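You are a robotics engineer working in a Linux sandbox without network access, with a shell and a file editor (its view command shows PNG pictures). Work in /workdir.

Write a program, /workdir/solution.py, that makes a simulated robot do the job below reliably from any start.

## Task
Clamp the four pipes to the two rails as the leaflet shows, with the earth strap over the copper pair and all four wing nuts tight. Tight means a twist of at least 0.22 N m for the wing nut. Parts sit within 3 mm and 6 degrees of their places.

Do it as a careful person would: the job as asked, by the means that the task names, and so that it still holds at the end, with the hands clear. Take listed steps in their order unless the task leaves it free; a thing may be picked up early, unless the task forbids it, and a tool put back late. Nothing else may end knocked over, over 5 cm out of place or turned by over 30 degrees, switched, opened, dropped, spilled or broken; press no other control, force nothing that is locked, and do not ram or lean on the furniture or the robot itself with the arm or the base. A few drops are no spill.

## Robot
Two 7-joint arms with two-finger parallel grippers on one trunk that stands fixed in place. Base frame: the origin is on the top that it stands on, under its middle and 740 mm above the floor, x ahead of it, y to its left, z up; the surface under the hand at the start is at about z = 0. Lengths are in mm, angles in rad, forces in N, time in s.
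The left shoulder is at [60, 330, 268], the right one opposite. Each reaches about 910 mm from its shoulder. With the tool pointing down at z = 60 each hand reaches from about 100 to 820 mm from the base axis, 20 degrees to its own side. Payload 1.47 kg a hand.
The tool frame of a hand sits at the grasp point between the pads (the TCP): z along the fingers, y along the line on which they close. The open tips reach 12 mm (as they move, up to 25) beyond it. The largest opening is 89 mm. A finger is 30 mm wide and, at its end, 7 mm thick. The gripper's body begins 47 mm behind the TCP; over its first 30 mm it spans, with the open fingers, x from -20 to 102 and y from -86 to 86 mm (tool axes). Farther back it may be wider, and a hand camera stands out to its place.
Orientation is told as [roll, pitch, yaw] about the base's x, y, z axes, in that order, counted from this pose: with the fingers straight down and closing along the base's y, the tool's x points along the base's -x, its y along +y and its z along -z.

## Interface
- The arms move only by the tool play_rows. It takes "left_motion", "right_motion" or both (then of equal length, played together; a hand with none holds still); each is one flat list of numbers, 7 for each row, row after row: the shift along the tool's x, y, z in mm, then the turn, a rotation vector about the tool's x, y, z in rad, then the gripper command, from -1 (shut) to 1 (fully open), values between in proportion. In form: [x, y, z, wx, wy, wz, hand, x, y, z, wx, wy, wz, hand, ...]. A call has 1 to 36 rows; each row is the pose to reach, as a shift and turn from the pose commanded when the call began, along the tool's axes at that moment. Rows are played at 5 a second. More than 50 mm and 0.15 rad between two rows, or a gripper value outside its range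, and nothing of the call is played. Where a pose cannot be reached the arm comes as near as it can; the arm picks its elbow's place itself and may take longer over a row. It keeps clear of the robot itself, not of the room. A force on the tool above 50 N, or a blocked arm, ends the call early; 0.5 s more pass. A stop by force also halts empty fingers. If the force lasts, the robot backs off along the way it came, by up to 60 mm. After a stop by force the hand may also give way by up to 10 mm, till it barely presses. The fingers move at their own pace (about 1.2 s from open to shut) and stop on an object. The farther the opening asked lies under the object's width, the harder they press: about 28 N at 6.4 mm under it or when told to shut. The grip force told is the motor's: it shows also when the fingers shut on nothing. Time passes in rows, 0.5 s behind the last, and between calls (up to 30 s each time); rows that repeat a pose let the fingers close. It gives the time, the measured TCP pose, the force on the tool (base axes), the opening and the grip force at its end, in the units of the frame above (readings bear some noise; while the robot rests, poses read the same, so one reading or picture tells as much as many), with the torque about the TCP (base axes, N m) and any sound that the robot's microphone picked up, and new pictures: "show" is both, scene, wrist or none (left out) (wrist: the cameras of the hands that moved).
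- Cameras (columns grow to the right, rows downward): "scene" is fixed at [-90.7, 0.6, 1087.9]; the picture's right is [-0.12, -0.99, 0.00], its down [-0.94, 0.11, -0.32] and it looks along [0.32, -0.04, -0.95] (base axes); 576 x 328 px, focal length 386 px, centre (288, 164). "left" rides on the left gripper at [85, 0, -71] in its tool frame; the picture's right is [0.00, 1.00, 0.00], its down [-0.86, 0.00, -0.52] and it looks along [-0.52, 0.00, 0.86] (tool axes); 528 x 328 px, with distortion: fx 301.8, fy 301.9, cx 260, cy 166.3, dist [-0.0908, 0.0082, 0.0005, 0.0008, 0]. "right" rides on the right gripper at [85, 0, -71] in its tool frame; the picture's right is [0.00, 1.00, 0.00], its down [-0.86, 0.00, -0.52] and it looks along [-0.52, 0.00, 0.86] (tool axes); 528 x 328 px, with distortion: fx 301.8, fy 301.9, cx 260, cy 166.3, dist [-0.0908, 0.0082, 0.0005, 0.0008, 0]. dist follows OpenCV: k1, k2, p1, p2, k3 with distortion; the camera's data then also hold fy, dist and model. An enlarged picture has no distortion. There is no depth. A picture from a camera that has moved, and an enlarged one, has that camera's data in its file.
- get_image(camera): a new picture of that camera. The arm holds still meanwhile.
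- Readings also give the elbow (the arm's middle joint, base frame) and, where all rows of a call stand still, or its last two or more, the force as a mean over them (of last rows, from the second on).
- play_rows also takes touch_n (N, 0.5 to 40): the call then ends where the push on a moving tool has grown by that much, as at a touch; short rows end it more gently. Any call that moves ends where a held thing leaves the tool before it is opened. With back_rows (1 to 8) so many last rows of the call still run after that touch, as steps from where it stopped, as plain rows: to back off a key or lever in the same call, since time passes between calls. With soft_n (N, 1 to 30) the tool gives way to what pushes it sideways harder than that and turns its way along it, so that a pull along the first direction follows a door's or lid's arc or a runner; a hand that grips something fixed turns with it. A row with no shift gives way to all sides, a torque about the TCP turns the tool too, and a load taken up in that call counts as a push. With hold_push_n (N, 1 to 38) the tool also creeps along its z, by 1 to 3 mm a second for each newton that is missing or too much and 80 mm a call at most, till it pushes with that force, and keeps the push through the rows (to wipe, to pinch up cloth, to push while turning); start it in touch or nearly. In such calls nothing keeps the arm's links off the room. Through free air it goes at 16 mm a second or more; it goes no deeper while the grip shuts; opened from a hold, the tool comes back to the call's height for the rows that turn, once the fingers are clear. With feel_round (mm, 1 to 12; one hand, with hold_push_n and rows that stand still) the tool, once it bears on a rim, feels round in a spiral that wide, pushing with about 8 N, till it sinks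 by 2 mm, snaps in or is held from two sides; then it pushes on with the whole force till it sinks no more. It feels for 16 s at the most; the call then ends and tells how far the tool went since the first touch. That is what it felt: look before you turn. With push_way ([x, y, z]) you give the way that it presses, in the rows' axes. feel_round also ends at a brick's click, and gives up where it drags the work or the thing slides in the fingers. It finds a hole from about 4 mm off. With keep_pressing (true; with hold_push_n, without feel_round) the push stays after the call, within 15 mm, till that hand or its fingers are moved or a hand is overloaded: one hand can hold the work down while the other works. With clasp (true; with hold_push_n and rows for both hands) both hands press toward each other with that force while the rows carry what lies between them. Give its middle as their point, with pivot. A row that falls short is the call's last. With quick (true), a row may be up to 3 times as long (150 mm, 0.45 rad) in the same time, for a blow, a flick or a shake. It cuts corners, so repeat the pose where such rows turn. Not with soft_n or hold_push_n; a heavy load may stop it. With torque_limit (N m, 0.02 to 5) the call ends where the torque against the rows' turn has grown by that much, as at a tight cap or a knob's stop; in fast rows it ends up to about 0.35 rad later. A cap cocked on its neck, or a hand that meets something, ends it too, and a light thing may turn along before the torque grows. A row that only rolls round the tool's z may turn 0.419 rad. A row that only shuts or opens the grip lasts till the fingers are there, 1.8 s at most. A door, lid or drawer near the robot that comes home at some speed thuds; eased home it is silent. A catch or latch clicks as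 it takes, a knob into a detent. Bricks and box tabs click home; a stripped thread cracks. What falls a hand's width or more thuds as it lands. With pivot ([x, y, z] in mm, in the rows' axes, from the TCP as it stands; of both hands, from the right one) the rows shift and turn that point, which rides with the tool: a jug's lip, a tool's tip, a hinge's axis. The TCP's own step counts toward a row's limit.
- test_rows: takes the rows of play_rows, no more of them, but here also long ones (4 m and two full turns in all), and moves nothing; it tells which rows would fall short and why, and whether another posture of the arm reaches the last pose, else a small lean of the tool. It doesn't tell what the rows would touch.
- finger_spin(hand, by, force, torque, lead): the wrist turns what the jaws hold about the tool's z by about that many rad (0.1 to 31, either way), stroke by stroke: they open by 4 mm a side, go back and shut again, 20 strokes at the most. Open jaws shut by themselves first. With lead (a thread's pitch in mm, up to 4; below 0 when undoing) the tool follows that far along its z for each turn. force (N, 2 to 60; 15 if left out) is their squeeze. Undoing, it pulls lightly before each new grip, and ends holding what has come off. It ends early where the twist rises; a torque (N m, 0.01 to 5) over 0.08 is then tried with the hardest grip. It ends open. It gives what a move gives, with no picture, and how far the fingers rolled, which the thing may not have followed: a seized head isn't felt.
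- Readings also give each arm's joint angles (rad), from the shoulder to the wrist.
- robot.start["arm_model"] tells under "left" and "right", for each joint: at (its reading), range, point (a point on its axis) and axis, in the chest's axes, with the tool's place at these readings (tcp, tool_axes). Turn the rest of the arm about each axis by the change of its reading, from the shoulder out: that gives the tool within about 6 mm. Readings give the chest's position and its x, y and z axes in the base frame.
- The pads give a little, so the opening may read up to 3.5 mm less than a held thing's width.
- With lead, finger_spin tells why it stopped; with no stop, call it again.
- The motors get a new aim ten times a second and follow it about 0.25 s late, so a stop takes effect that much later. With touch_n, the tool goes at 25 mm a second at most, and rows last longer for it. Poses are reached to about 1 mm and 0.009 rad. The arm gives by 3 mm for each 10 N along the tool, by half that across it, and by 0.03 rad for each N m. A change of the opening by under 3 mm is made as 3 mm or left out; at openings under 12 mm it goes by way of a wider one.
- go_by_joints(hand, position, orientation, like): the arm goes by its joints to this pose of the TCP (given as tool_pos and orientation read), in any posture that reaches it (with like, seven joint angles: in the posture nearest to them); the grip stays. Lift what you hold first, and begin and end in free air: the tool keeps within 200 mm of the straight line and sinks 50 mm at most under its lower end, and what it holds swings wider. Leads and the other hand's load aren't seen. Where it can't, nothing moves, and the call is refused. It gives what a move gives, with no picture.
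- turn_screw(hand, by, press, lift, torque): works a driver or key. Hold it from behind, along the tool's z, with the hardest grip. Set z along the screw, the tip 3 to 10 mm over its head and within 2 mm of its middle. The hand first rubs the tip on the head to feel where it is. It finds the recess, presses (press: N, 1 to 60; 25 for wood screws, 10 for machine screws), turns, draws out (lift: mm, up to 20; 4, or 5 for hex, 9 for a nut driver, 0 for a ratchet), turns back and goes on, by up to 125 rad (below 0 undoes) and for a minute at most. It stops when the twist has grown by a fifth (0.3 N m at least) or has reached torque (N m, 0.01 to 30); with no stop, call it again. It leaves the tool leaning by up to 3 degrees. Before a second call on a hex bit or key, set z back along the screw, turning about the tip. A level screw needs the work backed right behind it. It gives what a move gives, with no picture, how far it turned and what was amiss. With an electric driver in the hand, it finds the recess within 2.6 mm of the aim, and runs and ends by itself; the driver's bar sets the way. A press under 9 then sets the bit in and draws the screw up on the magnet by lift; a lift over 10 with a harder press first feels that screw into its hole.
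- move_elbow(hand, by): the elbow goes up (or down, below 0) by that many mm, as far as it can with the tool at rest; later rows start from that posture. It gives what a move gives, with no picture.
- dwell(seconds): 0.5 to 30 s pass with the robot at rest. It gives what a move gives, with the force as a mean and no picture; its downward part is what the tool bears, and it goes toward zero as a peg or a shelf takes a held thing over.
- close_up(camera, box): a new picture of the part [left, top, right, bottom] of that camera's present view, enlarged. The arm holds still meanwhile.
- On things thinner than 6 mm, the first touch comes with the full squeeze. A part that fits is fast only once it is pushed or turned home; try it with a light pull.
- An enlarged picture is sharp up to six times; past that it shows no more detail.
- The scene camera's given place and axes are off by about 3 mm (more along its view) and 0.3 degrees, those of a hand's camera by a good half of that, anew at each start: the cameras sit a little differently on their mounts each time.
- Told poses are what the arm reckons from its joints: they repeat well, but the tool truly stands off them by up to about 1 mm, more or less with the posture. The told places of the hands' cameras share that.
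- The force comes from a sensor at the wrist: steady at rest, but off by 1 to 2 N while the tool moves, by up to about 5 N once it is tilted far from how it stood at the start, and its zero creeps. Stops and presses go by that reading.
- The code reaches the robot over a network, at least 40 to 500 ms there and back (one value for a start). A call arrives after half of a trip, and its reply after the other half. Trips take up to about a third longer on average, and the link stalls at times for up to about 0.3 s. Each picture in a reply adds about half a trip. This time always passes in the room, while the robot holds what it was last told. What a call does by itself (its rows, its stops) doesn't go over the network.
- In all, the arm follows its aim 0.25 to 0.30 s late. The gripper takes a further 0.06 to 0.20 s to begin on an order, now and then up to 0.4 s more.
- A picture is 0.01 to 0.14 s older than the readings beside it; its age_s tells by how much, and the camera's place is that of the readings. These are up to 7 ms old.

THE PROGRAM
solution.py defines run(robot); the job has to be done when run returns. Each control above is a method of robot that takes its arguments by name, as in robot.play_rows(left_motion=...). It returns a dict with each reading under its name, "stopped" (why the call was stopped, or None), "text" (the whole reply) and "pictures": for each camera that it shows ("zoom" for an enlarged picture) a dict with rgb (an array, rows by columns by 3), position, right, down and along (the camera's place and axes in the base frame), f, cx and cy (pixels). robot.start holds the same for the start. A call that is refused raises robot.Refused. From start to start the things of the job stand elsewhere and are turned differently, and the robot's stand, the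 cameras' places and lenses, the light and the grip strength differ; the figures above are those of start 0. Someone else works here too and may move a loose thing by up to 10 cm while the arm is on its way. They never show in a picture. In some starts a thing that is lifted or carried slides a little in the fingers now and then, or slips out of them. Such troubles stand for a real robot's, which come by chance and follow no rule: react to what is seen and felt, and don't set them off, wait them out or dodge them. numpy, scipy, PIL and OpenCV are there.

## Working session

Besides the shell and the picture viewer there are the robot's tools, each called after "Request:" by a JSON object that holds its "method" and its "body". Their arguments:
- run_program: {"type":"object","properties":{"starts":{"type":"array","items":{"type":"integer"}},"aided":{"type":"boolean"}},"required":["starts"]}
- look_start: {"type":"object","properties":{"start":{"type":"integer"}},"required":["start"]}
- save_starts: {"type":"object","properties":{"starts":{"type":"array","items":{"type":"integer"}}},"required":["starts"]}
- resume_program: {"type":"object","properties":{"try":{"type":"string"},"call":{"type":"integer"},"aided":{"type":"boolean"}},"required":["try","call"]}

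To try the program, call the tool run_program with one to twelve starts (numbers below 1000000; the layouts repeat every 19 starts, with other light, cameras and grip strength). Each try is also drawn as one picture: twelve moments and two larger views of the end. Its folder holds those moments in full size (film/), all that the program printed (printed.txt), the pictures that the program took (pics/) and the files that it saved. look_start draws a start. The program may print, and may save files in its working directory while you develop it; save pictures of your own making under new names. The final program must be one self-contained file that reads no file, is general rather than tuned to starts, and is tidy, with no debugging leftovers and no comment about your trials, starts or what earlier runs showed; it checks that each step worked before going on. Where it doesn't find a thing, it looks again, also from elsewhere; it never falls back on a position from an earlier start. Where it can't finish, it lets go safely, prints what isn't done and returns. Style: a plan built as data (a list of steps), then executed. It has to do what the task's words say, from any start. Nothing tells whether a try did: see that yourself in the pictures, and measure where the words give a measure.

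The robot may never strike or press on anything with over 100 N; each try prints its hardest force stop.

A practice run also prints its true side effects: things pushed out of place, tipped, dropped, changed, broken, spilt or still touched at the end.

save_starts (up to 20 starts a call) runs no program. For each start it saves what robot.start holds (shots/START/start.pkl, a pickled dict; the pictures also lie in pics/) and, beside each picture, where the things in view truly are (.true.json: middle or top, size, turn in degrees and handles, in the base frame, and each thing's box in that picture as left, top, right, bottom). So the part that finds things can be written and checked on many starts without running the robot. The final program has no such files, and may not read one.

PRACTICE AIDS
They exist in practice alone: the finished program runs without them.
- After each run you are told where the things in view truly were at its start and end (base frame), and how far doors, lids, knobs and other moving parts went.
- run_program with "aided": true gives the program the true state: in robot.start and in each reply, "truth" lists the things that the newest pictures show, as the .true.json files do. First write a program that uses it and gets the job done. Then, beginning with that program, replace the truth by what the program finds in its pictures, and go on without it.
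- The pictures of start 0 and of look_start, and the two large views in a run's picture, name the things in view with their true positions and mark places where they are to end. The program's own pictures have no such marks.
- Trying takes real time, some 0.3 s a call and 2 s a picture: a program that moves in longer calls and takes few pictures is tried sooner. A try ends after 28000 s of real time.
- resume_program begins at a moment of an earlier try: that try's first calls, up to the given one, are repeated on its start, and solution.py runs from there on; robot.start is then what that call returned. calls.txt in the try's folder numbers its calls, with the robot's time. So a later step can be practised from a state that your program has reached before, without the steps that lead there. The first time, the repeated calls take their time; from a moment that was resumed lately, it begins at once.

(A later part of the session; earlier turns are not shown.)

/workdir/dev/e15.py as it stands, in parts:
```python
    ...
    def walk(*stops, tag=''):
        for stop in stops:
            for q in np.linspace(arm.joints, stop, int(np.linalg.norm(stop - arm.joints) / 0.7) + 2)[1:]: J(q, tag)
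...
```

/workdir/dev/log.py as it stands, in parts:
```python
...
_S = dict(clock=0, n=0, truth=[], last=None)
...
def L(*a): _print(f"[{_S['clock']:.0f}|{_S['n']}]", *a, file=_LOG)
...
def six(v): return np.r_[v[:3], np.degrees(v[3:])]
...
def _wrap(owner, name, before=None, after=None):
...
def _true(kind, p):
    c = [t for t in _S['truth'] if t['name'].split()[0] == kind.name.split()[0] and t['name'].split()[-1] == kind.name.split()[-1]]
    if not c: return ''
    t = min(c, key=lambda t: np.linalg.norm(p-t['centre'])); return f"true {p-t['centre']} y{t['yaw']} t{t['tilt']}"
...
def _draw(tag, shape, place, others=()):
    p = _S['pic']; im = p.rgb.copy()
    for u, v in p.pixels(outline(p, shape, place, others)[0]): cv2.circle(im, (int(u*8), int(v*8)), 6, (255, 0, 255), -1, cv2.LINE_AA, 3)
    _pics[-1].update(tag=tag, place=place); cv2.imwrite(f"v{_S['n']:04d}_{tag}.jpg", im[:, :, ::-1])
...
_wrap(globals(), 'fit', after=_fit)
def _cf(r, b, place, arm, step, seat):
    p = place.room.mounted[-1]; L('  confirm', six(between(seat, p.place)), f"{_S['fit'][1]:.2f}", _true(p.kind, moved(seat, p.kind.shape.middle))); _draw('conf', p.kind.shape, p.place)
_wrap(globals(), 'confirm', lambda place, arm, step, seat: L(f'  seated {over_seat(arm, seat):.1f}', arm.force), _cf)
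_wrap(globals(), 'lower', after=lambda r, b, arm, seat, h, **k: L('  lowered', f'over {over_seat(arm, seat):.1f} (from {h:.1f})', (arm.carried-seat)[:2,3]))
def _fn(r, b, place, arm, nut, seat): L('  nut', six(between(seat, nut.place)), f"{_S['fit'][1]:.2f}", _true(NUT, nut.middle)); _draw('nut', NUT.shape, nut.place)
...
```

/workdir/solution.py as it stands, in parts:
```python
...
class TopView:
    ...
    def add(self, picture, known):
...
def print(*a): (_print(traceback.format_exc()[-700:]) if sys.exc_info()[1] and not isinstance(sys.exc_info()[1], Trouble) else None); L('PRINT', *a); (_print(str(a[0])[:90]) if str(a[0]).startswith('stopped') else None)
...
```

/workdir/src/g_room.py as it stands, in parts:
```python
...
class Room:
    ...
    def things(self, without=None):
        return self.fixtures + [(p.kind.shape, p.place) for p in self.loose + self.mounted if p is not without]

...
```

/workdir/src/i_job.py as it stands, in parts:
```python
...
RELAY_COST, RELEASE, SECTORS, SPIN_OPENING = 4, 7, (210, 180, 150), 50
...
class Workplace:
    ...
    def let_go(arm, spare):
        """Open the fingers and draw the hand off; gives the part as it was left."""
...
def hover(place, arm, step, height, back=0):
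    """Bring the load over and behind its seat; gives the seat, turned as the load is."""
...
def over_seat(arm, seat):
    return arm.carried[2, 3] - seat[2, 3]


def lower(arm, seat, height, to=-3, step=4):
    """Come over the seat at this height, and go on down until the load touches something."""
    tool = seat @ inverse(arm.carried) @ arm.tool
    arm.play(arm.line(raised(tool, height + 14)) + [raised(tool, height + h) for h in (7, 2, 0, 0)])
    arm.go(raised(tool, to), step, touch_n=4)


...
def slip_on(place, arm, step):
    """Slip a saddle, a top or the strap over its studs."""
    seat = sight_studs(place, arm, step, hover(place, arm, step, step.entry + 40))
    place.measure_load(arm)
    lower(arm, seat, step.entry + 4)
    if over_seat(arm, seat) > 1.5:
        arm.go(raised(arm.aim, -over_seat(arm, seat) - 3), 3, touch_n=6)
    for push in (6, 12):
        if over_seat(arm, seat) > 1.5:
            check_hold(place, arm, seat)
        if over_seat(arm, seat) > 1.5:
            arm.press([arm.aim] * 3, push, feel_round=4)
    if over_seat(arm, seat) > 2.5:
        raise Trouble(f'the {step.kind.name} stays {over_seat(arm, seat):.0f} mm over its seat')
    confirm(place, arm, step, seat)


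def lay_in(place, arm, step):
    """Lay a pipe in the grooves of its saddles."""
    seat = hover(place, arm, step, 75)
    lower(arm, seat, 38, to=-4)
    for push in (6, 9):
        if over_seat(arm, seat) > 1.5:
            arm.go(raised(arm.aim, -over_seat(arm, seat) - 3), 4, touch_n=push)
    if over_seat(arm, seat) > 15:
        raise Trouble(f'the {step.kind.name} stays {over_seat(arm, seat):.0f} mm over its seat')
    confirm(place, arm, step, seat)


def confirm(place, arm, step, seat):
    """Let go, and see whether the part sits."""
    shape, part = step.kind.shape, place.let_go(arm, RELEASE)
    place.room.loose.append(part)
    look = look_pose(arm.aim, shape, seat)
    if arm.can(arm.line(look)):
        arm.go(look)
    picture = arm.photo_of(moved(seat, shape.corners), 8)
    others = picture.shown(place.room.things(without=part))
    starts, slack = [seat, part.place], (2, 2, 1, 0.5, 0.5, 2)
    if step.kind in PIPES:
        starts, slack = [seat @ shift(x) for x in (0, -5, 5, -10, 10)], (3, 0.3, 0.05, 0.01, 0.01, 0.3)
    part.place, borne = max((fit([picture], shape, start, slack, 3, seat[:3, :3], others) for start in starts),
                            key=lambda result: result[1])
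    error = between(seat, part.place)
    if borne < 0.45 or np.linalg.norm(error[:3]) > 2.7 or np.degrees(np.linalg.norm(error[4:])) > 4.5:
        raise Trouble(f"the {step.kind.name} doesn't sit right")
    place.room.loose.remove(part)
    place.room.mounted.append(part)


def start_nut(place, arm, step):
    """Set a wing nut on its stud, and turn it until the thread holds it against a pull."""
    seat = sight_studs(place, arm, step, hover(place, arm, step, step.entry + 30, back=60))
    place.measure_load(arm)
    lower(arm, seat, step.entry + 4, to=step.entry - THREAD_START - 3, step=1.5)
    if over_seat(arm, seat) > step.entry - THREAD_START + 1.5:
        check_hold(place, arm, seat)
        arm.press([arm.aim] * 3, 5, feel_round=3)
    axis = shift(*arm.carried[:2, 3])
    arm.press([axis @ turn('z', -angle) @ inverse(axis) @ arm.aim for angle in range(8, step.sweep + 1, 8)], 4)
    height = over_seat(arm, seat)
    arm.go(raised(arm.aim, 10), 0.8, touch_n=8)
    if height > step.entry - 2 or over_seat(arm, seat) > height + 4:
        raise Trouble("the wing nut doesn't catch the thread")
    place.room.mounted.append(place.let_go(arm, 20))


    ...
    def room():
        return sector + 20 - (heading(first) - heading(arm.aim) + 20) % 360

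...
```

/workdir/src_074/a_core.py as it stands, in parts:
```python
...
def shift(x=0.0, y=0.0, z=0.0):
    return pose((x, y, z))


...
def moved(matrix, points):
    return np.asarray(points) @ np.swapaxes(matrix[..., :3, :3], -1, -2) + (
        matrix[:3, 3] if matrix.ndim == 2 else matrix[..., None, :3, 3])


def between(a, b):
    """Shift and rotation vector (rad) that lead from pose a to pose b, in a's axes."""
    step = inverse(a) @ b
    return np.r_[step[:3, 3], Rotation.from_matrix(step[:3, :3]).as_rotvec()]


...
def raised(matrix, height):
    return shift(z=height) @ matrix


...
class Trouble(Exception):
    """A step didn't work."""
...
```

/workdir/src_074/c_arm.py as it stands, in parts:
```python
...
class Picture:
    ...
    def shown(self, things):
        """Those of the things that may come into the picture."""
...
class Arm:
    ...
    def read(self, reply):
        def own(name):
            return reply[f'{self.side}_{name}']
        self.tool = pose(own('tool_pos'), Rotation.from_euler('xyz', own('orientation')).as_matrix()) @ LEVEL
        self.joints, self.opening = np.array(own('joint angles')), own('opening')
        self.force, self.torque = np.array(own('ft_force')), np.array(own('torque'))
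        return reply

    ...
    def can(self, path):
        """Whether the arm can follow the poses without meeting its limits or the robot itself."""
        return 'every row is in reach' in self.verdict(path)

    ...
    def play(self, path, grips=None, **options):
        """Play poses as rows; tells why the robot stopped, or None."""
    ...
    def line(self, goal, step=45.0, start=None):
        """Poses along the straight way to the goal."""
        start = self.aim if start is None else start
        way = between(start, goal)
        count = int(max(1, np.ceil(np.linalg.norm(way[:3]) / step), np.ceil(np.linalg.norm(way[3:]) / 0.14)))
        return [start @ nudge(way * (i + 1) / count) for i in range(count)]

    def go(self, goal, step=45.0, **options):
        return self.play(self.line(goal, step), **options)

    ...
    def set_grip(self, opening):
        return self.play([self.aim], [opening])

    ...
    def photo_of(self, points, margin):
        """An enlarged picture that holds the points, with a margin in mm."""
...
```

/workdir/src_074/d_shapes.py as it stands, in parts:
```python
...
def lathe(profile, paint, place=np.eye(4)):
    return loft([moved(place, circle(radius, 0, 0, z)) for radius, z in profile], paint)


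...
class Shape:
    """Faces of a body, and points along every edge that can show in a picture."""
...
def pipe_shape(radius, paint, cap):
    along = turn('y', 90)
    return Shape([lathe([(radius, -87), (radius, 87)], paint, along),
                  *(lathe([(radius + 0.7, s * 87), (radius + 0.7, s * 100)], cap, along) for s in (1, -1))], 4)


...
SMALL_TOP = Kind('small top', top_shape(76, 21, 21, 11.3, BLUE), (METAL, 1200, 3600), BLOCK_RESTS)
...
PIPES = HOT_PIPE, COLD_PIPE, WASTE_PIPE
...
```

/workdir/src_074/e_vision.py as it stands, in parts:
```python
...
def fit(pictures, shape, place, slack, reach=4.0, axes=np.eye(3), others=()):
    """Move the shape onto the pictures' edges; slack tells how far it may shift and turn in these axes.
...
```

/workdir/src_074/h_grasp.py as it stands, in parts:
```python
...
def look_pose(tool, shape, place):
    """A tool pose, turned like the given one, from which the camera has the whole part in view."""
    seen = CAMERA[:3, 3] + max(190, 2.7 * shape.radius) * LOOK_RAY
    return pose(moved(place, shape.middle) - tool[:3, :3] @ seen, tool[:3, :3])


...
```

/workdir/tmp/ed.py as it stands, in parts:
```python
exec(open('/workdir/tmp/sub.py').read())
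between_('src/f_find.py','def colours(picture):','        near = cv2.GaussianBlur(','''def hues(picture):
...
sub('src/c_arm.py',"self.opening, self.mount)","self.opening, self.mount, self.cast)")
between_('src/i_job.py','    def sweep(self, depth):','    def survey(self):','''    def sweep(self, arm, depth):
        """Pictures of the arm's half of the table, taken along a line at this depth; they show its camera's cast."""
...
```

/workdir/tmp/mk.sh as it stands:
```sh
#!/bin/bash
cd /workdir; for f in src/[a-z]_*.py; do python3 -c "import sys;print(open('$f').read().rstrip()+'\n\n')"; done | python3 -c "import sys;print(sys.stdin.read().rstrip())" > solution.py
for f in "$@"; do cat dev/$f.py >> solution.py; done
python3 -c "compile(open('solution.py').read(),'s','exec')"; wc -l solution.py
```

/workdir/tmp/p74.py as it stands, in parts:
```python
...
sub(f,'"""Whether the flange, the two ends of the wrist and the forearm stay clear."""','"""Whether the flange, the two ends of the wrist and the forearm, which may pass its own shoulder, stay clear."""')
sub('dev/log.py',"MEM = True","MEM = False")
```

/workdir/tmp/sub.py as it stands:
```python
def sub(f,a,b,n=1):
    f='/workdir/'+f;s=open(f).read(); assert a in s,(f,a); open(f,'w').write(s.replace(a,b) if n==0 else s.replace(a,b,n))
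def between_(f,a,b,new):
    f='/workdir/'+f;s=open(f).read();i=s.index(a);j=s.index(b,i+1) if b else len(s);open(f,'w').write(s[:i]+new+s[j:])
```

```bash
cd /workdir; python3 - <<'EOF'
exec(open('/workdir/tmp/sub.py').read())
sub('src/d_shapes.py',"""    return Shape([lathe([(radius, -87), (radius, 87)], paint, along),
                  *(lathe([(radius + 0.7, s * 87), (radius + 0.7, s * 100)], cap, along) for s in (1, -1))], 4)""",
"""    return Shape([lathe([(radius, -88), (radius, 88)], paint, along),
                  *(lathe([(radius + 0.3, s * 88), (radius + 0.3, s * 100.4)], cap, along) for s in (1, -1))], 4)""")
between_('src/i_job.py',"""        raise Trouble(f'the {step.kind.name} stays {over_seat(arm, seat):.0f} mm over its seat')
    confirm(place, arm, step, seat)


def lay_in""","def start_nut",'''        raise Trouble(f'the {step.kind.name} stays {over_seat(arm, seat):.0f} mm over its seat')
    confirm(place, leave(place, arm, seat), seat)


def lay_in(place, arm, step):
    """Lay a pipe in the grooves of its saddles, and slide it along them until its ends stand out evenly."""
    seat = hover(place, arm, step, 75)
    lower(arm, seat, 38, to=-4)
    for push in (6, 9):
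        if over_seat(arm, seat) > 1.5:
            arm.go(raised(arm.aim, -over_seat(arm, seat) - 3), 4, touch_n=push)
    if over_seat(arm, seat) > 15:
        raise Trouble(f'the {step.kind.name} stays {over_seat(arm, seat):.0f} mm over its seat')
    load, tool = arm.load, arm.tool
    pipe = leave(place, arm, seat)
    for _ in range(3):
        along = between(seat, pipe.place)[0]
        if abs(along) < 1.2:
            break
        arm.go(raised(tool, 35))
        if arm.go(raised(tool, 1), 5, touch_n=4):
            raise Trouble(f'the fingers met something on the way to the {step.kind.name}')
        arm.set_grip(0)
        place.room.loose.remove(pipe)
        arm.load, tool = load, shift(*-along * seat[:3, 0]) @ tool
        arm.play([raised(arm.aim, 1.5), raised(tool, 2.5), raised(tool, 2.5), raised(tool, 1)])
        pipe = leave(place, arm, seat)
    confirm(place, pipe, seat)


def leave(place, arm, seat):
    """Let go of the load on its seat, and measure how it lies there."""
    shape, part = arm.load.kind.shape, place.let_go(arm, RELEASE)
    place.room.loose.append(part)
    look = look_pose(arm.aim, shape, seat)
    if arm.can(arm.line(look)):
        arm.go(look)
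    picture = arm.photo_of(moved(seat, shape.corners), 8)
    others = picture.shown(place.room.things(without=part))
    starts, slack = [seat, part.place], (2, 2, 1, 0.5, 0.5, 2)
    if part.kind in PIPES:
        starts, slack = [seat @ shift(x) for x in (0, -5, 5, -10, 10)], (3, 0.3, 0.05, 0.01, 0.01, 0.3)
    part.place, borne = max((fit([picture], shape, start, slack, 3, seat[:3, :3], others) for start in starts),
                            key=lambda result: result[1])
    if borne < 0.45:
        raise Trouble(f"the {part.kind.name} doesn't show on its seat")
    return part


def confirm(place, part, seat):
    """Count a part as mounted if it lies near enough to its seat."""
    error = between(seat, part.place)
    if np.linalg.norm(error[:3]) > 2.7 or np.degrees(np.linalg.norm(error[4:])) > 4.5:
        raise Trouble(f"the {part.kind.name} doesn't sit right")
    place.room.loose.remove(part)
    place.room.mounted.append(part)


''')
between_('dev/log.py',"def _cf(","_wrap(globals(), 'lower'",'''def _cf(p, b, place, arm, seat):
    L('  confirm', six(between(seat, p.place)), f"{_S['fit'][1]:.2f}", _true(p.kind, moved(seat, p.kind.shape.middle))); _draw('conf', p.kind.shape, p.place)
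_wrap(globals(), 'leave', lambda place, arm, seat: L(f'  seated {over_seat(arm, seat):.1f}', arm.force), _cf)
''')
open('dev/e24.py','w').write('''
# pipes are believed to lie off in the fingers; the run ends after the pipes
import random as _rnd
_li = lay_in
_offs = [2, -3, 6, -9]
def lay_in(place, arm, step):
    _offs.append(_offs.pop(0)); L('OFFSET', _offs[-1])
    arm.load.place = arm.load.place @ shift(_offs[-1]); _li(place, arm, step)
_mp24 = make_plan
_co24 = carry_out
def carry_out(place, step):
    if step.kind in (SMALL_TOP,): raise Trouble('end of experiment')
    _co24(place, step)
''')
EOF
tmp/mk.sh log e24; grep -n "confirm" dev/*.py | grep -v log.py | head
```

```text
2712 solution.py
```

Request:
{"method": "run_program", "body": {"starts": [255,259,260]}}

```text
start 255: the program ran to its end; ended at 401 s after 319 calls; force stops 0; side effects: none; picture: runs/077_start255/film.png
truly, at the start (base frame, mm): small clamp saddle middle [196.0, -202.0, 11.0], turned -94.0 degrees; small clamp top middle [281.0, -536.0, 11.0], turned 137.0 degrees; hot copper pipe middle [340.0, 103.0, 17.0], turned -90.0 degrees; small clamp saddle middle [421.0, -578.0, 11.0], turned 156.0 degrees; small clamp top middle [450.0, -301.0, 11.0], turned -29.0 degrees; cold copper pipe middle [340.0, 153.0, 17.0], turned -90.0 degrees; large clamp saddle middle [219.0, -391.0, 14.0], turned 154.0 degrees; large clamp top middle [327.0, -359.0, 13.0], turned -75.0 degrees; waste pipe middle [340.0, 208.0, 22.0], turned -90.0 degrees; large clamp saddle middle [582.0, -450.0, 14.0], turned 40.0 degrees; large clamp top middle [415.0, -409.0, 13.0], turned -99.0 degrees; waste pipe middle [340.0, 269.0, 22.0], turned -90.0 degrees; earth strap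 middle [124.0, 112.0, 10.0], turned 136.0 degrees; wing nut middle [153.0, -74.0, 7.0], turned -42.0 degrees; leaflet middle [641.0, -96.0, 133.0], turned -90.0 degrees
truly, at the end (base frame, mm): small clamp saddle middle [405.0, -47.0, 32.0], turned -90.0 degrees; small clamp top middle [281.0, -536.0, 11.0], turned 137.0 degrees; hot copper pipe middle [340.0, -26.0, 43.0], turned -90.0 degrees; small clamp saddle middle [276.0, -47.0, 32.0], turned -90.0 degrees; small clamp top middle [450.0, -301.0, 11.0], turned -29.0 degrees; cold copper pipe middle [340.0, -68.0, 43.0], turned -90.0 degrees; large clamp saddle middle [406.0, -166.0, 35.0], turned -90.0 degrees; large clamp top middle [327.0, -359.0, 13.0], turned -75.0 degrees; waste pipe middle [340.0, -140.0, 48.0], turned -90.0 degrees; large clamp saddle middle [275.0, -166.0, 35.0], turned 90.0 degrees; large clamp top middle [415.0, -409.0, 13.0], turned -99.0 degrees; waste pipe middle [339.0, -192.0, 48.0], turned -90.0 degrees; earth strap middle [124.0, 112.0, 10.0], turned 136.0 degrees; wing nut middle [93.0, -442.0, 7.0], turned -33.0 degrees; lock bolt middle [212.0, -866.0, 32.0], turned -90.0 degrees; lock bolt middle [212.0, -814.0, 32.0], turned -90.0 degrees
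stopped: end of experiment
end 400.8 308

start 259: the program ran to its end; ended at 515 s after 385 calls; force stops 0; side effects: none; picture: runs/077_start259/film.png
truly, at the start (base frame, mm): small clamp saddle middle [440.0, -332.0, 11.0], turned -50.0 degrees; small clamp top middle [299.0, -592.0, 11.0], turned -13.0 degrees; hot copper pipe middle [340.0, 103.0, 17.0], turned -90.0 degrees; small clamp saddle middle [318.0, -321.0, 11.0], turned -72.0 degrees; small clamp top middle [465.0, -187.0, 11.0], turned 104.0 degrees; cold copper pipe middle [340.0, 153.0, 17.0], turned -90.0 degrees; large clamp saddle middle [253.0, -359.0, 14.0], turned -89.0 degrees; large clamp top middle [115.0, -436.0, 13.0], turned 31.0 degrees; waste pipe middle [340.0, 208.0, 22.0], turned -90.0 degrees; large clamp saddle middle [254.0, -457.0, 14.0], turned -26.0 degrees; large clamp top middle [565.0, -404.0, 13.0], turned 79.0 degrees; waste pipe middle [340.0, 269.0, 22.0], turned -90.0 degrees; leaflet middle [608.0, -18.0, 133.0], turned -92.0 degrees; lock bolt middle [278.0, -814.0, 32.0], turned -90.0 degrees; rail plug middle [390.0, -837.0, 23.0], turned -90.0 degrees; lock bolt middle [212.0, -814.0, 32.0], turned -90.0 degrees
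truly, at the end (base frame, mm): small clamp saddle middle [275.0, -48.0, 32.0], turned 90.0 degrees; small clamp top middle [299.0, -592.0, 11.0], turned -13.0 degrees; hot copper pipe middle [341.0, -27.0, 43.0], turned -90.0 degrees; small clamp saddle middle [405.0, -48.0, 32.0], turned 90.0 degrees; small clamp top middle [159.0, 30.0, 11.0], turned -180.0 degrees; cold copper pipe middle [340.0, -69.0, 43.0], turned -90.0 degrees; large clamp saddle middle [275.0, -166.0, 35.0], turned 90.0 degrees; large clamp top middle [115.0, -436.0, 13.0], turned 31.0 degrees; waste pipe middle [339.0, -140.0, 48.0], turned -90.0 degrees; large clamp saddle middle [406.0, -166.0, 35.0], turned 90.0 degrees; large clamp top middle [565.0, -404.0, 13.0], turned 79.0 degrees; waste pipe middle [340.0, -192.0, 48.0], turned -90.0 degrees; wing nut middle [360.0, -337.0, 11.0], turned 179.0 degrees; lock bolt middle [212.0, -866.0, 32.0], turned -90.0 degrees; lock bolt middle [212.0, -814.0, 32.0], turned -90.0 degrees; lock bolt middle [278.0, -866.0, 32.0], turned -90.0 degrees
stopped: end of experiment
end 515.3 385

start 260: the program ran to its end; ended at 568 s after 390 calls; force stops 0; side effects: none; picture: runs/077_start260/film.png
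truly, at the start (base frame, mm): small clamp saddle middle [54.0, 153.0, 11.0], turned 65.0 degrees; small clamp top middle [142.0, -213.0, 11.0], turned 125.0 degrees; hot copper pipe middle [340.0, 403.0, 17.0], turned -90.0 degrees; small clamp saddle middle [181.0, 208.0, 11.0], turned -59.0 degrees; small clamp top middle [400.0, -53.0, 11.0], turned 59.0 degrees; cold copper pipe middle [340.0, 453.0, 17.0], turned -90.0 degrees; large clamp top middle [472.0, -258.0, 13.0], turned 116.0 degrees; waste pipe middle [340.0, 508.0, 22.0], turned -90.0 degrees; large clamp saddle middle [69.0, -106.0, 14.0], turned 92.0 degrees; large clamp top middle [358.0, -183.0, 13.0], turned -52.0 degrees; waste pipe middle [340.0, 569.0, 22.0], turned -90.0 degrees; earth strap middle [168.0, 447.0, 10.0], turned -112.0 degrees; wing nut middle [464.0, 315.0, 7.0], turned -40.0 degrees; wing nut middle [297.0, -71.0, 7.0], turned 72.0 degrees; wing nut middle [459.0, 33.0, 7.0], turned 141.0 degrees; leaflet middle [617.0, 252.0, 133.0], turned -87.0 degrees
truly, at the end (base frame, mm): small clamp saddle middle [406.0, 253.0, 32.0], turned -90.0 degrees; small clamp top middle [142.0, -213.0, 11.0], turned 125.0 degrees; hot copper pipe middle [341.0, 274.0, 43.0], turned -90.0 degrees; small clamp saddle middle [275.0, 253.0, 32.0], turned 90.0 degrees; small clamp top middle [400.0, -53.0, 11.0], turned 59.0 degrees; cold copper pipe middle [340.0, 232.0, 43.0], turned -90.0 degrees; large clamp saddle middle [405.0, 135.0, 35.0], turned 90.0 degrees; large clamp top middle [472.0, -258.0, 13.0], turned 116.0 degrees; waste pipe middle [340.0, 161.0, 48.0], turned -90.0 degrees; large clamp saddle middle [275.0, 135.0, 35.0], turned 90.0 degrees; waste pipe middle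 [340.0, 109.0, 48.0], turned -90.0 degrees; earth strap middle [168.0, 447.0, 10.0], turned -112.0 degrees; wing nut middle [516.0, 576.0, 11.0], turned 31.0 degrees; wing nut middle [297.0, -71.0, 7.0], turned 72.0 degrees; cone spring middle [215.0, 880.0, 12.0], turned -20.0 degrees; connector channel middle [170.0, -785.0, 12.0], turned -92.0 degrees
stopped: end of experiment
end 568.1 388
```

```bash
cd /workdir; for s in 255 259 260; do awk '/OFFSET/{f=1} f' runs/077_start$s/log.txt | grep -E "OFFSET|confirm|PRINT|seated" | cut -c1-110; done
```

```text
[252|195] OFFSET 2
[258|200]   seated -1.2 [-0.2 -0.1 -0.2]
[262|205]   confirm [-1.3  0.  -0.  -0.  -0.  -0. ] 0.66 
[268|209]   seated -0.2 [-0.3  0.3 -0.2]
[272|214]   confirm [-0.2  0.4  0.   0.   0.   0.1] 0.68 
[272|214] PRINT done: hot pipe in the left grooves
[284|223] OFFSET -3
[292|228]   seated -1.2 [-0.2  0.3  0.1]
[296|233]   confirm [ 2.2 -0.4  0.  -0.  -0.  -0. ] 0.78 
[303|237]   seated -0.5 [ 0.2  0.2 -0.2]
[307|242]   confirm [ 0.1 -0.4  0.  -0.  -0.   0. ] 0.62 
[307|242] PRINT done: cold pipe in the right grooves
[329|254] OFFSET 6
[336|260]   seated -0.8 [0.  0.4 0.8]
[340|265]   confirm [-6.9 -0.2 -0.  -0.   0.  -0.1] 0.52 
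[347|269]   seated 0.1 [0.2 0.  0.3]
[352|274]   confirm [-0.1  0.2 -0.   0.   0.  -0.1] 0.59 
[352|274] PRINT done: waste pipe in the left grooves
[366|283] OFFSET -9
[377|290]   seated -0.8 [-0.1  0.6  0.8]
[381|295]   confirm [ 8.7  0.2 -0.   0.   0.  -0. ] 0.89 
[388|299]   seated 0.4 [-0.2  0.4  0.4]
[392|304]   confirm [ 0.7  0.2 -0.   0.   0.  -0. ] 0.58 
[392|304] PRINT done: waste pipe in the right grooves
[392|304] PRINT stopped: end of experiment
[392|304] PRINT not done: small top on the near rail; small top on the far rail; large top on the near rail; l
[366|272] OFFSET 2
[372|277]   seated -0.9 [0.2 0.1 0.1]
[376|282]   confirm [-1.4  0.  -0.  -0.  -0.   0.1] 0.71 
[382|286]   seated -0.1 [ 0.3  0.5 -0.3]
[386|291]   confirm [-0.   0.1  0.  -0.   0.   0.1] 0.82 
[386|291] PRINT done: hot pipe in the left grooves
[400|300] OFFSET -3
[407|305]   seated -0.7 [ 0.1 -0.2  0.4]
[410|310]   confirm [ 3.6 -0.   0.  -0.   0.   0.1] 0.57 
[417|314]   seated 0.1 [ 0.1  0.5 -0.2]
[421|319]   confirm [ 0.2 -0.2  0.  -0.   0.  -0.1] 0.81 
[421|319] PRINT done: cold pipe in the right grooves
[443|331] OFFSET 6
[451|337]   seated -1.0 [-0.3  0.3  0.5]
[454|342]   confirm [-4.6 -0.5 -0.  -0.  -0.  -0.1] 0.62 
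[462|346]   seated 0.9 [-1.   0.   2.4]
[466|351]   confirm [-0.8 -0.1  0.  -0.   0.  -0.2] 0.61 
[466|351] PRINT done: waste pipe in the left grooves
[479|360] OFFSET -9
[490|367]   seated -0.9 [-0.5 -0.3 -0.1]
[494|372]   confirm [ 9.1  0.6 -0.   0.   0.  -0. ] 0.97 
[501|376]   seated -0.0 [-0.6 -0.4 -0.4]
[506|381]   confirm [-0.7  0.4 -0.   0.   0.  -0. ] 0.68 
[506|381] PRINT done: waste pipe in the right grooves
[506|381] PRINT stopped: end of experiment
[506|381] PRINT not done: small top on the near rail; small top on the far rail; large top on the near rail; l
[427|277] OFFSET 2
[434|282]   seated -0.8 [ 0.8 -0.6  0.4]
[438|287]   confirm [-2.8 -0.5 -0.  -0.   0.   0. ] 0.48 
[445|291]   seated 0.1 [ 1.3 -1.4  0. ]
[448|296]   confirm [ 0.3 -0.3 -0.  -0.   0.   0. ] 0.66 
[448|296] PRINT done: hot pipe in the left grooves
[460|305] OFFSET -3
[470|312]   seated -0.6 [ 0.6 -0.5 -1.1]
[474|317]   confirm [ 1.6 -0.  -0.  -0.   0.   0.1] 0.71 
[480|321]   seated -0.2 [ 0.4 -1.5  0. ]
[484|326]   confirm [-0.1 -0.2 -0.  -0.   0.   0. ] 0.65 
[484|326] PRINT done: cold pipe in the right grooves
[498|335] OFFSET 6
[508|342]   seated -0.9 [ 0.5 -1.4  1. ]
[512|347]   confirm [-4.1  0.4 -0.   0.  -0.   0. ] 0.62 
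[519|351]   seated 0.6 [ 0.6 -1.4  0. ]
[523|356]   confirm [ 0.2  0.4 -0.   0.  -0.   0.1] 0.61 
[523|356] PRINT done: waste pipe in the left grooves
[537|365] OFFSET -9
[547|372]   seated -0.6 [ 0.4 -1.7  0.7]
[551|377]   confirm [10.8  0.1 -0.   0.  -0.  -0. ] 0.92 
[558|381]   seated 0.6 [ 0.4 -1.5  0.5]
[562|386]   confirm [-0.3  0.4 -0.   0.  -0.   0. ] 0.62 
[562|386] PRINT done: waste pipe in the right grooves
[562|386] PRINT stopped: end of experiment
[562|386] PRINT not done: small top on the near rail; small top on the far rail; large top on the near rail; l
```

```bash
cd /workdir; sed -n 1,112p src/e_vision.py; cd runs/077_start260; python3 -c "
import cv2,numpy as np
ims=[cv2.imread(f'v{n:04d}_conf.jpg') for n in (287,296,377,386)]
cv2.imwrite('/workdir/tmp/a.png',cv2.resize(np.vstack([np.hstack(ims[:2]),np.hstack(ims[2:])]),None,fx=1.5,fy=1.5))"
```

```text
# ---------------------------------------------------------------------------------------------
# Fitting shapes to the edges in pictures
# ---------------------------------------------------------------------------------------------


def sample(image, pixels):
    flat = pixels.reshape(-1, pixels.shape[-2], 2).astype(np.float32)
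    values = cv2.remap(image, flat, None, cv2.INTER_LINEAR, borderMode=cv2.BORDER_CONSTANT)
    return values.reshape(pixels.shape[:-1] + image.shape[2:])


def edge_tensor(picture):
    """Products of the slopes across and down, summed over brightness and two colour differences."""
    if not hasattr(picture, 'tensor'):
        red, green, blue = np.moveaxis(np.sqrt(picture.rgb.astype(np.float32) + 8) * 20, 2, 0)
        layers = np.dstack([cv2.GaussianBlur((red + green + blue) / 3, (0, 0), 0.8),
                            cv2.GaussianBlur(np.dstack([1.6 * (red - green), 1.2 * (blue - green)]), (0, 0), 1.2)])
        across, down = (cv2.Scharr(layers, cv2.CV_32F, *order) / 32 for order in ((1, 0), (0, 1)))
        picture.tensor = np.dstack([(across ** 2).sum(2), (across * down).sum(2), (down ** 2).sum(2)])
        picture.grain = max(0.6, float(np.sqrt(np.quantile(picture.tensor[..., 0] + picture.tensor[..., 2], 0.3))))
    return picture.tensor


def edge_strength(tensor, normals):
    """The slope along the normals, less what speaks for an edge that runs another way."""
    x, y = normals[..., 0], normals[..., 1]
    along = tensor[..., 0] * x * x + 2 * tensor[..., 1] * x * y + tensor[..., 2] * y * y
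    return np.sqrt(np.maximum(along, 0)) - 0.7 * np.sqrt(np.maximum(tensor[..., 0] + tensor[..., 2] - along, 0))


def image_normals(picture, points, tangents):
    along = unit(picture.pixels(points + 0.2 * tangents) - picture.pixels(points))
    return np.stack([-along[..., 1], along[..., 0]], -1)


def fingers(picture):
    return fingers_shape(round(picture.opening, 1)), picture.tool


@lru_cache(8)
def fingers_shape(opening):
    tip = tip_length(opening)
    return Shape([loft([rectangle(span(16), (side * (opening / 2 - 0.3), side * (opening / 2 + thick)), z)
                        for thick, z in ((8, tip + 0.7), (16, tip - 45), (45, tip - 46), (45, -60))], DARK)
                  for side in (1, -1)], 100)


def outline(picture, shape, place, others=()):
    """The shape's edge points that show in the picture: places, tangents and weights."""
    keep = shape.facing(moved(inverse(place), picture.eye))
    points, tangents = moved(place, shape.points[keep]), shape.tangents[keep] @ place[:3, :3].T
    pixels = np.clip(np.round(picture.pixels(points)), 0, picture.size - 1).astype(int)
    shown = picture.contains(pixels, 3) & ~shape.hides(shape.draw(picture, place), place, points, pixels)
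    for blocker, where in (fingers(picture), *others):
        shown &= ~blocker.hides(picture.cover(blocker, where), where, points, pixels)
    seen_length = np.linalg.norm(np.cross(tangents, unit(points - picture.eye)), axis=1)
    return points[shown], tangents[shown], (shape.weights[keep] * seen_length)[shown]


@dataclass
class Matches:
    """For each outline point: the gap (mm) to the best edge near it, that gap's direction, and its weight."""
    points: np.ndarray
    gaps: np.ndarray
    ways: np.ndarray
    votes: np.ndarray
    borne: float
    length: float

    def slopes(self, frame):
        """How the gaps close as the points shift along and turn about the frame's axes."""
        return np.c_[self.ways @ frame[:3, :3], np.cross(self.points - frame[:3, 3], self.ways) @ frame[:3, :3]]


def match_edges(picture, shape, place, reach, others=()):
    points, tangents, weights = outline(picture, shape, place, others)
    if len(points) < 6:
        return Matches(np.zeros((0, 3)), np.zeros(0), np.zeros((0, 3)), np.zeros(0), 0.0, 0.0)
    normals, pixels, local = image_normals(picture, points, tangents), picture.pixels(points), picture.local(points)
    scale = picture.focal / local[:, 2]
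    radius = max(2.0, reach * float(np.median(scale)))
    steps = np.arange(-np.ceil(radius) - 1, np.ceil(radius) + 2)
    tensor = sample(edge_tensor(picture), pixels[:, None] + steps[:, None] * normals[:, None])
    strength = edge_strength(tensor, normals[:, None])
    before, at, after = strength[:, :-2], strength[:, 1:-1], strength[:, 2:]
    trust = np.where((at >= before) & (at > after), np.maximum(at - picture.grain, 0), 0)
    trust = trust / (trust + 2.5 * picture.grain)
    best = np.arange(len(points)), np.argmax(trust * np.exp(-0.7 * (steps[1:-1] / radius) ** 2), 1)
    bend = 2 * at[best] - before[best] - after[best] + 1e-6
    gaps = steps[1:-1][best[1]] + np.clip(0.5 * (after[best] - before[best]) / bend, -0.5, 0.5)
    ways = np.c_[normals, -(normals * local[:, :2]).sum(1) / local[:, 2]] @ picture.camera[:3, :3].T
    votes = weights * trust[best] / (1 + (2.5 * gaps / radius) ** 2) * (scale / radius) ** 2
    borne = weights * np.minimum(1, 2 * trust[best]) * (np.abs(gaps) < 0.75 * radius)
    return Matches(points, gaps / scale, ways, votes, borne.sum(), weights.sum())


def stiffness(slack):
    return 1 / np.r_[slack[:3], np.radians(slack[3:])] ** 2


def improve(state, springs, slopes, matches):
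    """One least-squares step for a state that springs pull toward zero."""
    slopes = np.concatenate(slopes)
    gaps, votes = np.concatenate([m.gaps for m in matches]), np.concatenate([m.votes for m in matches])
    return state + np.linalg.solve(slopes.T @ (slopes * votes[:, None]) + np.diag(springs),
                                   slopes.T @ (gaps * votes) - springs * state)


def support(matches):
    return sum(m.borne for m in matches) / (sum(m.length for m in matches) + 1e-9)
```

View /workdir/tmp/a.png

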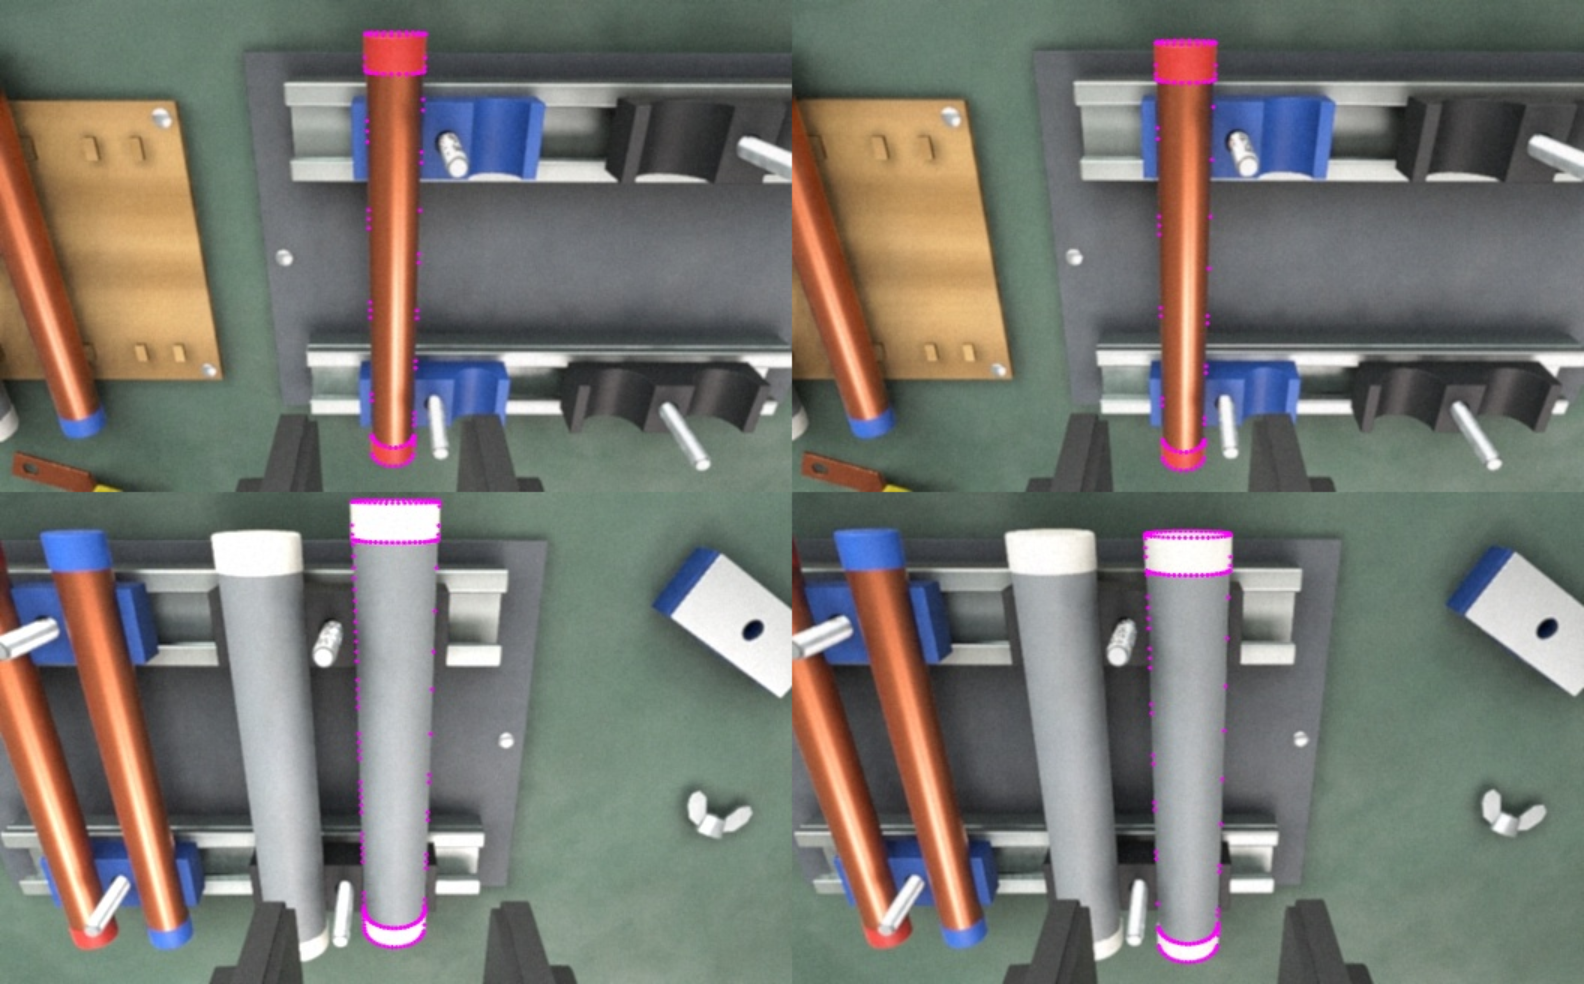

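```bash
cd /workdir; tmp/mk.sh; awk 'length>120{print FILENAME":"FNR": "$0}' src/*.py; python3 - <<'EOF'
import ast,re,collections
s=open('/workdir/solution.py').read(); t=ast.parse(s)
names=collections.Counter(re.findall(r'[A-Za-z_]\w*',s))
defs=set()
for n in ast.walk(t):
    if isinstance(n,(ast.FunctionDef,ast.ClassDef)): defs.add(n.name)
    if isinstance(n,ast.Name) and isinstance(n.ctx,ast.Store): defs.add(n.id)
    if isinstance(n,ast.Attribute) and isinstance(n.ctx,ast.Store): defs.add(n.attr)
    if isinstance(n,ast.alias): defs.add(n.asname or n.name)
print([d for d in defs if names[d]<2])
for f in ast.walk(t):
    if isinstance(f,ast.FunctionDef):
        loads={n.id for n in ast.walk(f) if isinstance(n,ast.Name) and isinstance(n.ctx,ast.Load)}
        st={n.id for n in ast.walk(f) if isinstance(n,ast.Name) and isinstance(n.ctx,ast.Store)}|{a.arg for a in f.args.args}
        u=[x for x in st-loads if x not in('_','self')]
        if u: print(f.name,u)
EOF
```

```text
2548 solution.py
src/c_arm.py:131:                 hand=self.side, position=goal[:3, 3].tolist(), orientation=angles.tolist(), like=list(map(float, like))))
src/d_shapes.py:92:                 yield start + (end - start) * (i + 0.5) / count, unit(end - start), (first, second), sharp, length / count
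src/d_shapes.py:114:         return (faces >= 0) & (((moved(inverse(place), points) - self.middles[faces]) * self.normals[faces]).sum(1) < -0.4)
src/d_shapes.py:143:     return Shape([lathe([(8.5, 0), (6.9, 10.4)], METAL), *(prism([(s * x, z) for x, z in wing], 4, METAL) for s in (1, -1)),
src/f_find.py:119:             total = sum(np.roll(score, slant.astype(int), (1, 2)).astype(np.int16) for score, slant in zip(scores, slants))
src/f_find.py:172:         return np.linalg.norm(self.middle - other.middle) < 18 or self.reaches(other, margin) or other.reaches(self, margin)
src/f_find.py:264:                   'grey': (self.shares[..., DARK] + self.shares[..., METAL]) / total, 'red': self.shares[..., RED] / total}
src/f_find.py:290: LEAFLET_PATTERN = [('mat', (4, 50), span(205), -1), ('bright', (4, 50), span(205), 1), ('grey', (4, 50), span(205), 0.5),
src/f_find.py:291:                    ('mat', (-25, -4), span(205), 1), ('mat', (0, 30), (216, 236), 0.4), ('mat', (0, 30), (-236, -216), 0.4)]
src/g_room.py:135:         """Whether the flange, the two ends of the wrist and the forearm, which may pass its own shoulder, stay clear."""
src/g_room.py:141:         clear[:, -1] |= (np.linalg.norm((centres[:, -1] - chain.shoulder)[:, :2], axis=1) < 110) & (centres[:, -1, 2] > 360)
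src/g_room.py:232:         grades = sum(space.fits_hand(tools, opening, *room, arm.load).astype(int) for room in ((4, 5), (8, 12), (16, 28)))
src/h_grasp.py:110:     return np.where(blocked, -9, np.minimum(*(depths[:, side * outward > grip.width / 2 - 1.2].max(1) for side in (1, -1))))
src/h_grasp.py:141:         frame = shift(*moved(part.place, grip.middle(part.kind))[:2]) @ turn('z', np.degrees(np.arctan2(-across[0], across[1])))
src/h_grasp.py:149:         costs = grip.cost + np.abs(choices) @ (0, 1 / 14, grip.touchy / 12, grip.touchy / 10) + 0.3 * grip.touchy * askew
src/h_grasp.py:246:             kept += [replace(some[i], arm=arm, posture=joints[i], cost=costs[i] + 2 * any(offset)) for i in np.flatnonzero(seen)]
src/h_grasp.py:272:     """The tool's pose when the load is over the origin, in this turn and as low as the hand can open; and its height."""
src/i_job.py:167:         """Look at a spot from four sides; tells whether a part of this kind has turned up on or between other things."""
src/i_job.py:293:             plans = [(grasp.cost + 30 * (part.quality <= SURE) + 40 * spare * (1 - part.quality) - 50 * part.perched, part)
src/i_job.py:311:         looks = np.array([look_pose(grasp.tool, part.kind.shape, part.place) @ shift(*offset) for offset in LOOK_SHIFTS])
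src/i_job.py:520:     place.refused += [(arm, place.plates[arm] @ step.seat @ turn('z', yaw) @ inverse(arm.load.place)) for yaw in step.yaws]
['run']
```

```bash
cd /workdir; p(){ sed -n "$2p" src/$1; echo --; }; p c_arm.py 126,133; p d_shapes.py 88,93; p d_shapes.py 111,114; p d_shapes.py 141,145; p f_find.py 117,120; p f_find.py 169,173; p f_find.py 260,265; p f_find.py 288,293; p g_room.py 134,143; p g_room.py 230,234; p h_grasp.py 139,151; p h_grasp.py 244,247; p h_grasp.py 271,273
```

```text
    def jump(self, goal, like):
        """Go by the joints; tells whether the robot found a way."""
        angles = Rotation.from_matrix((goal @ LEVEL)[:3, :3]).as_euler('xyz')
        try:
            reply = self.read(self.robot.go_by_joints(
                hand=self.side, position=goal[:3, 3].tolist(), orientation=angles.tolist(), like=list(map(float, like))))
        except self.robot.Refused:
            return False
--
                continue
            length = np.linalg.norm(end - start)
            count = int(np.ceil(length / spacing))
            for i in range(count):
                yield start + (end - start) * (i + 0.5) / count, unit(end - start), (first, second), sharp, length / count

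--
    def hides(self, drawing, place, points, pixels):
        """Which of the points lie behind the shape."""
        faces = drawing[pixels[:, 1], pixels[:, 0]]
        return (faces >= 0) & (((moved(inverse(place), points) - self.middles[faces]) * self.normals[faces]).sum(1) < -0.4)
--
def nut_shape():
    wing = [(7.8, 3.3), (13.8, 5.6), (18.8, 12.5), (19.2, 18.1), (16.1, 21.1), (11.2, 19), (6.3, 10.5)]
    return Shape([lathe([(8.5, 0), (6.9, 10.4)], METAL), *(prism([(s * x, z) for x, z in wing], 4, METAL) for s in (1, -1)),
                  mark(circle(4.35, 0, 0, 10.4)), mark(circle(4.35, 0, 0, 0)[::-1])], 1.2)

--
        for height in level + np.arange(-8, 9, 4):
            slants = [np.round((spot - p.eye)[:2] * (level - height) / (p.eye[2] - height) / step) for p in pictures]
            total = sum(np.roll(score, slant.astype(int), (1, 2)).astype(np.int16) for score, slant in zip(scores, slants))
            best = total.max(0) * (height > space.lowest(inner, 24) + thin - 6) * (
--
    def clashes(self, other):
        """Whether only one of the two sightings is to be believed."""
        margin = 8 if (self.quality > SURE) != (other.quality > SURE) else -4
        return np.linalg.norm(self.middle - other.middle) < 18 or self.reaches(other, margin) or other.reaches(self, margin)

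--
    def match(self, pattern, yaws):
        """The pose at which a pattern scores most; its entries are (layer, xs, ys, weight) of rectangles."""
        total = self.shares.sum(2) + 1e-6
        layers = {'mat': self.bare, 'wood': self.shares[..., COPPER] / total, 'bright': self.brightness / total,
                  'grey': (self.shares[..., DARK] + self.shares[..., METAL]) / total, 'red': self.shares[..., RED] / total}
        best = -np.inf, None
--
RACK_PATTERN = [('wood', span(73), span(116), 1.5), ('mat', span(73), span(116), -2), *surround(75, 118, 3),
                *(('red', span(20, x), span(116), 15) for x in span(95))]
LEAFLET_PATTERN = [('mat', (4, 50), span(205), -1), ('bright', (4, 50), span(205), 1), ('grey', (4, 50), span(205), 0.5),
                   ('mat', (-25, -4), span(205), 1), ('mat', (0, 30), (216, 236), 0.4), ('mat', (0, 30), (-236, -216), 0.4)]
FIXTURES = [(RACK, RACK_PATTERN, range(-90, 90, 5), 0.25), (LEAFLET_FRONT, LEAFLET_PATTERN, range(-45, 45, 3), 0.35),
            (PLATE, PLATE_PATTERN, range(-90, 90, 5), 0.55)]
--
    def fits_links(self, chain, joints):
        """Whether the flange, the two ends of the wrist and the forearm, which may pass its own shoulder, stay clear."""
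        tools, points, axes = chain.forward(joints)
        elbow, wrist, across = points[:, 3:4], points[:, 5:6], 20 * axes[:, 5:6]
        centres = np.concatenate([moved(tools, [(0, 0, -190), (0, 0, -WRIST_LENGTH)]), wrist - across, wrist + across,
                                  (elbow + 2 * wrist) / 3], 1)
        clear = centres[..., 2] - self.ground(centres, LINK_RADIUS) > (45, 60, 100, 100, 70)
        clear[:, -1] |= (np.linalg.norm((centres[:, -1] - chain.shoulder)[:, :2], axis=1) < 110) & (centres[:, -1, 2] > 360)
        return clear.all(1)

--
        tools, opening = arm.chain.forward(joints)[0], round(arm.opening)
        from_ends = np.minimum(*(np.linalg.norm(tools[:, :3, 3] - end[:3, 3], axis=1) for end in (arm.aim, goal)))
        grades = sum(space.fits_hand(tools, opening, *room, arm.load).astype(int) for room in ((4, 5), (8, 12), (16, 28)))
        grades = np.where((from_ends < 50) & (grades > 0), 3, grades) * space.fits_links(arm.chain, joints)
        gaps = hand_gaps(arm.chain, tools, opening)
--
        if not len(choices):
            continue
        frame = shift(*moved(part.place, grip.middle(part.kind))[:2]) @ turn('z', np.degrees(np.arctan2(-across[0], across[1])))
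        along = moved(inverse(frame), points)[:, 0]
        tops = {slide: min(points[:, 2].max(), points[np.abs(along - slide) < 14.5, 2].max(initial=0) + 1)
                for slide in grip.slides}
        deep = shift(z=grip.bite / 2 - tip_length(grip.width))
        tools = np.array([frame @ shift(slide, 0, tops[slide] - grip.bite / 2) @ turn('x', roll)
                          @ downward((0, 0, 0), flip, pitch) @ deep for flip, slide, pitch, roll in choices])
        askew = np.abs(choices[:, 3] - (slope - np.clip(slope, -12, 12)))
        costs = grip.cost + np.abs(choices) @ (0, 1 / 14, grip.touchy / 12, grip.touchy / 10) + 0.3 * grip.touchy * askew
        costs += grip.slippery * (np.hypot(*choices[:, 2:].T) > 25)
        best = np.full(len(choices), np.inf)
--
            seen = able.copy()
            seen[able] = space.reach(arm, looks[able] @ shift(*offset), grip.opening, 6, 8, joints[able])[1]
            kept += [replace(some[i], arm=arm, posture=joints[i], cost=costs[i] + 2 * any(offset)) for i in np.flatnonzero(seen)]
            able &= ~seen
--
def set_down_pose(load, rest):
    """The tool's pose when the load is over the origin, in this turn and as low as the hand can open; and its height."""
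    place, grip = rest @ shift(*-load.kind.shape.middle), load.grip
--
```

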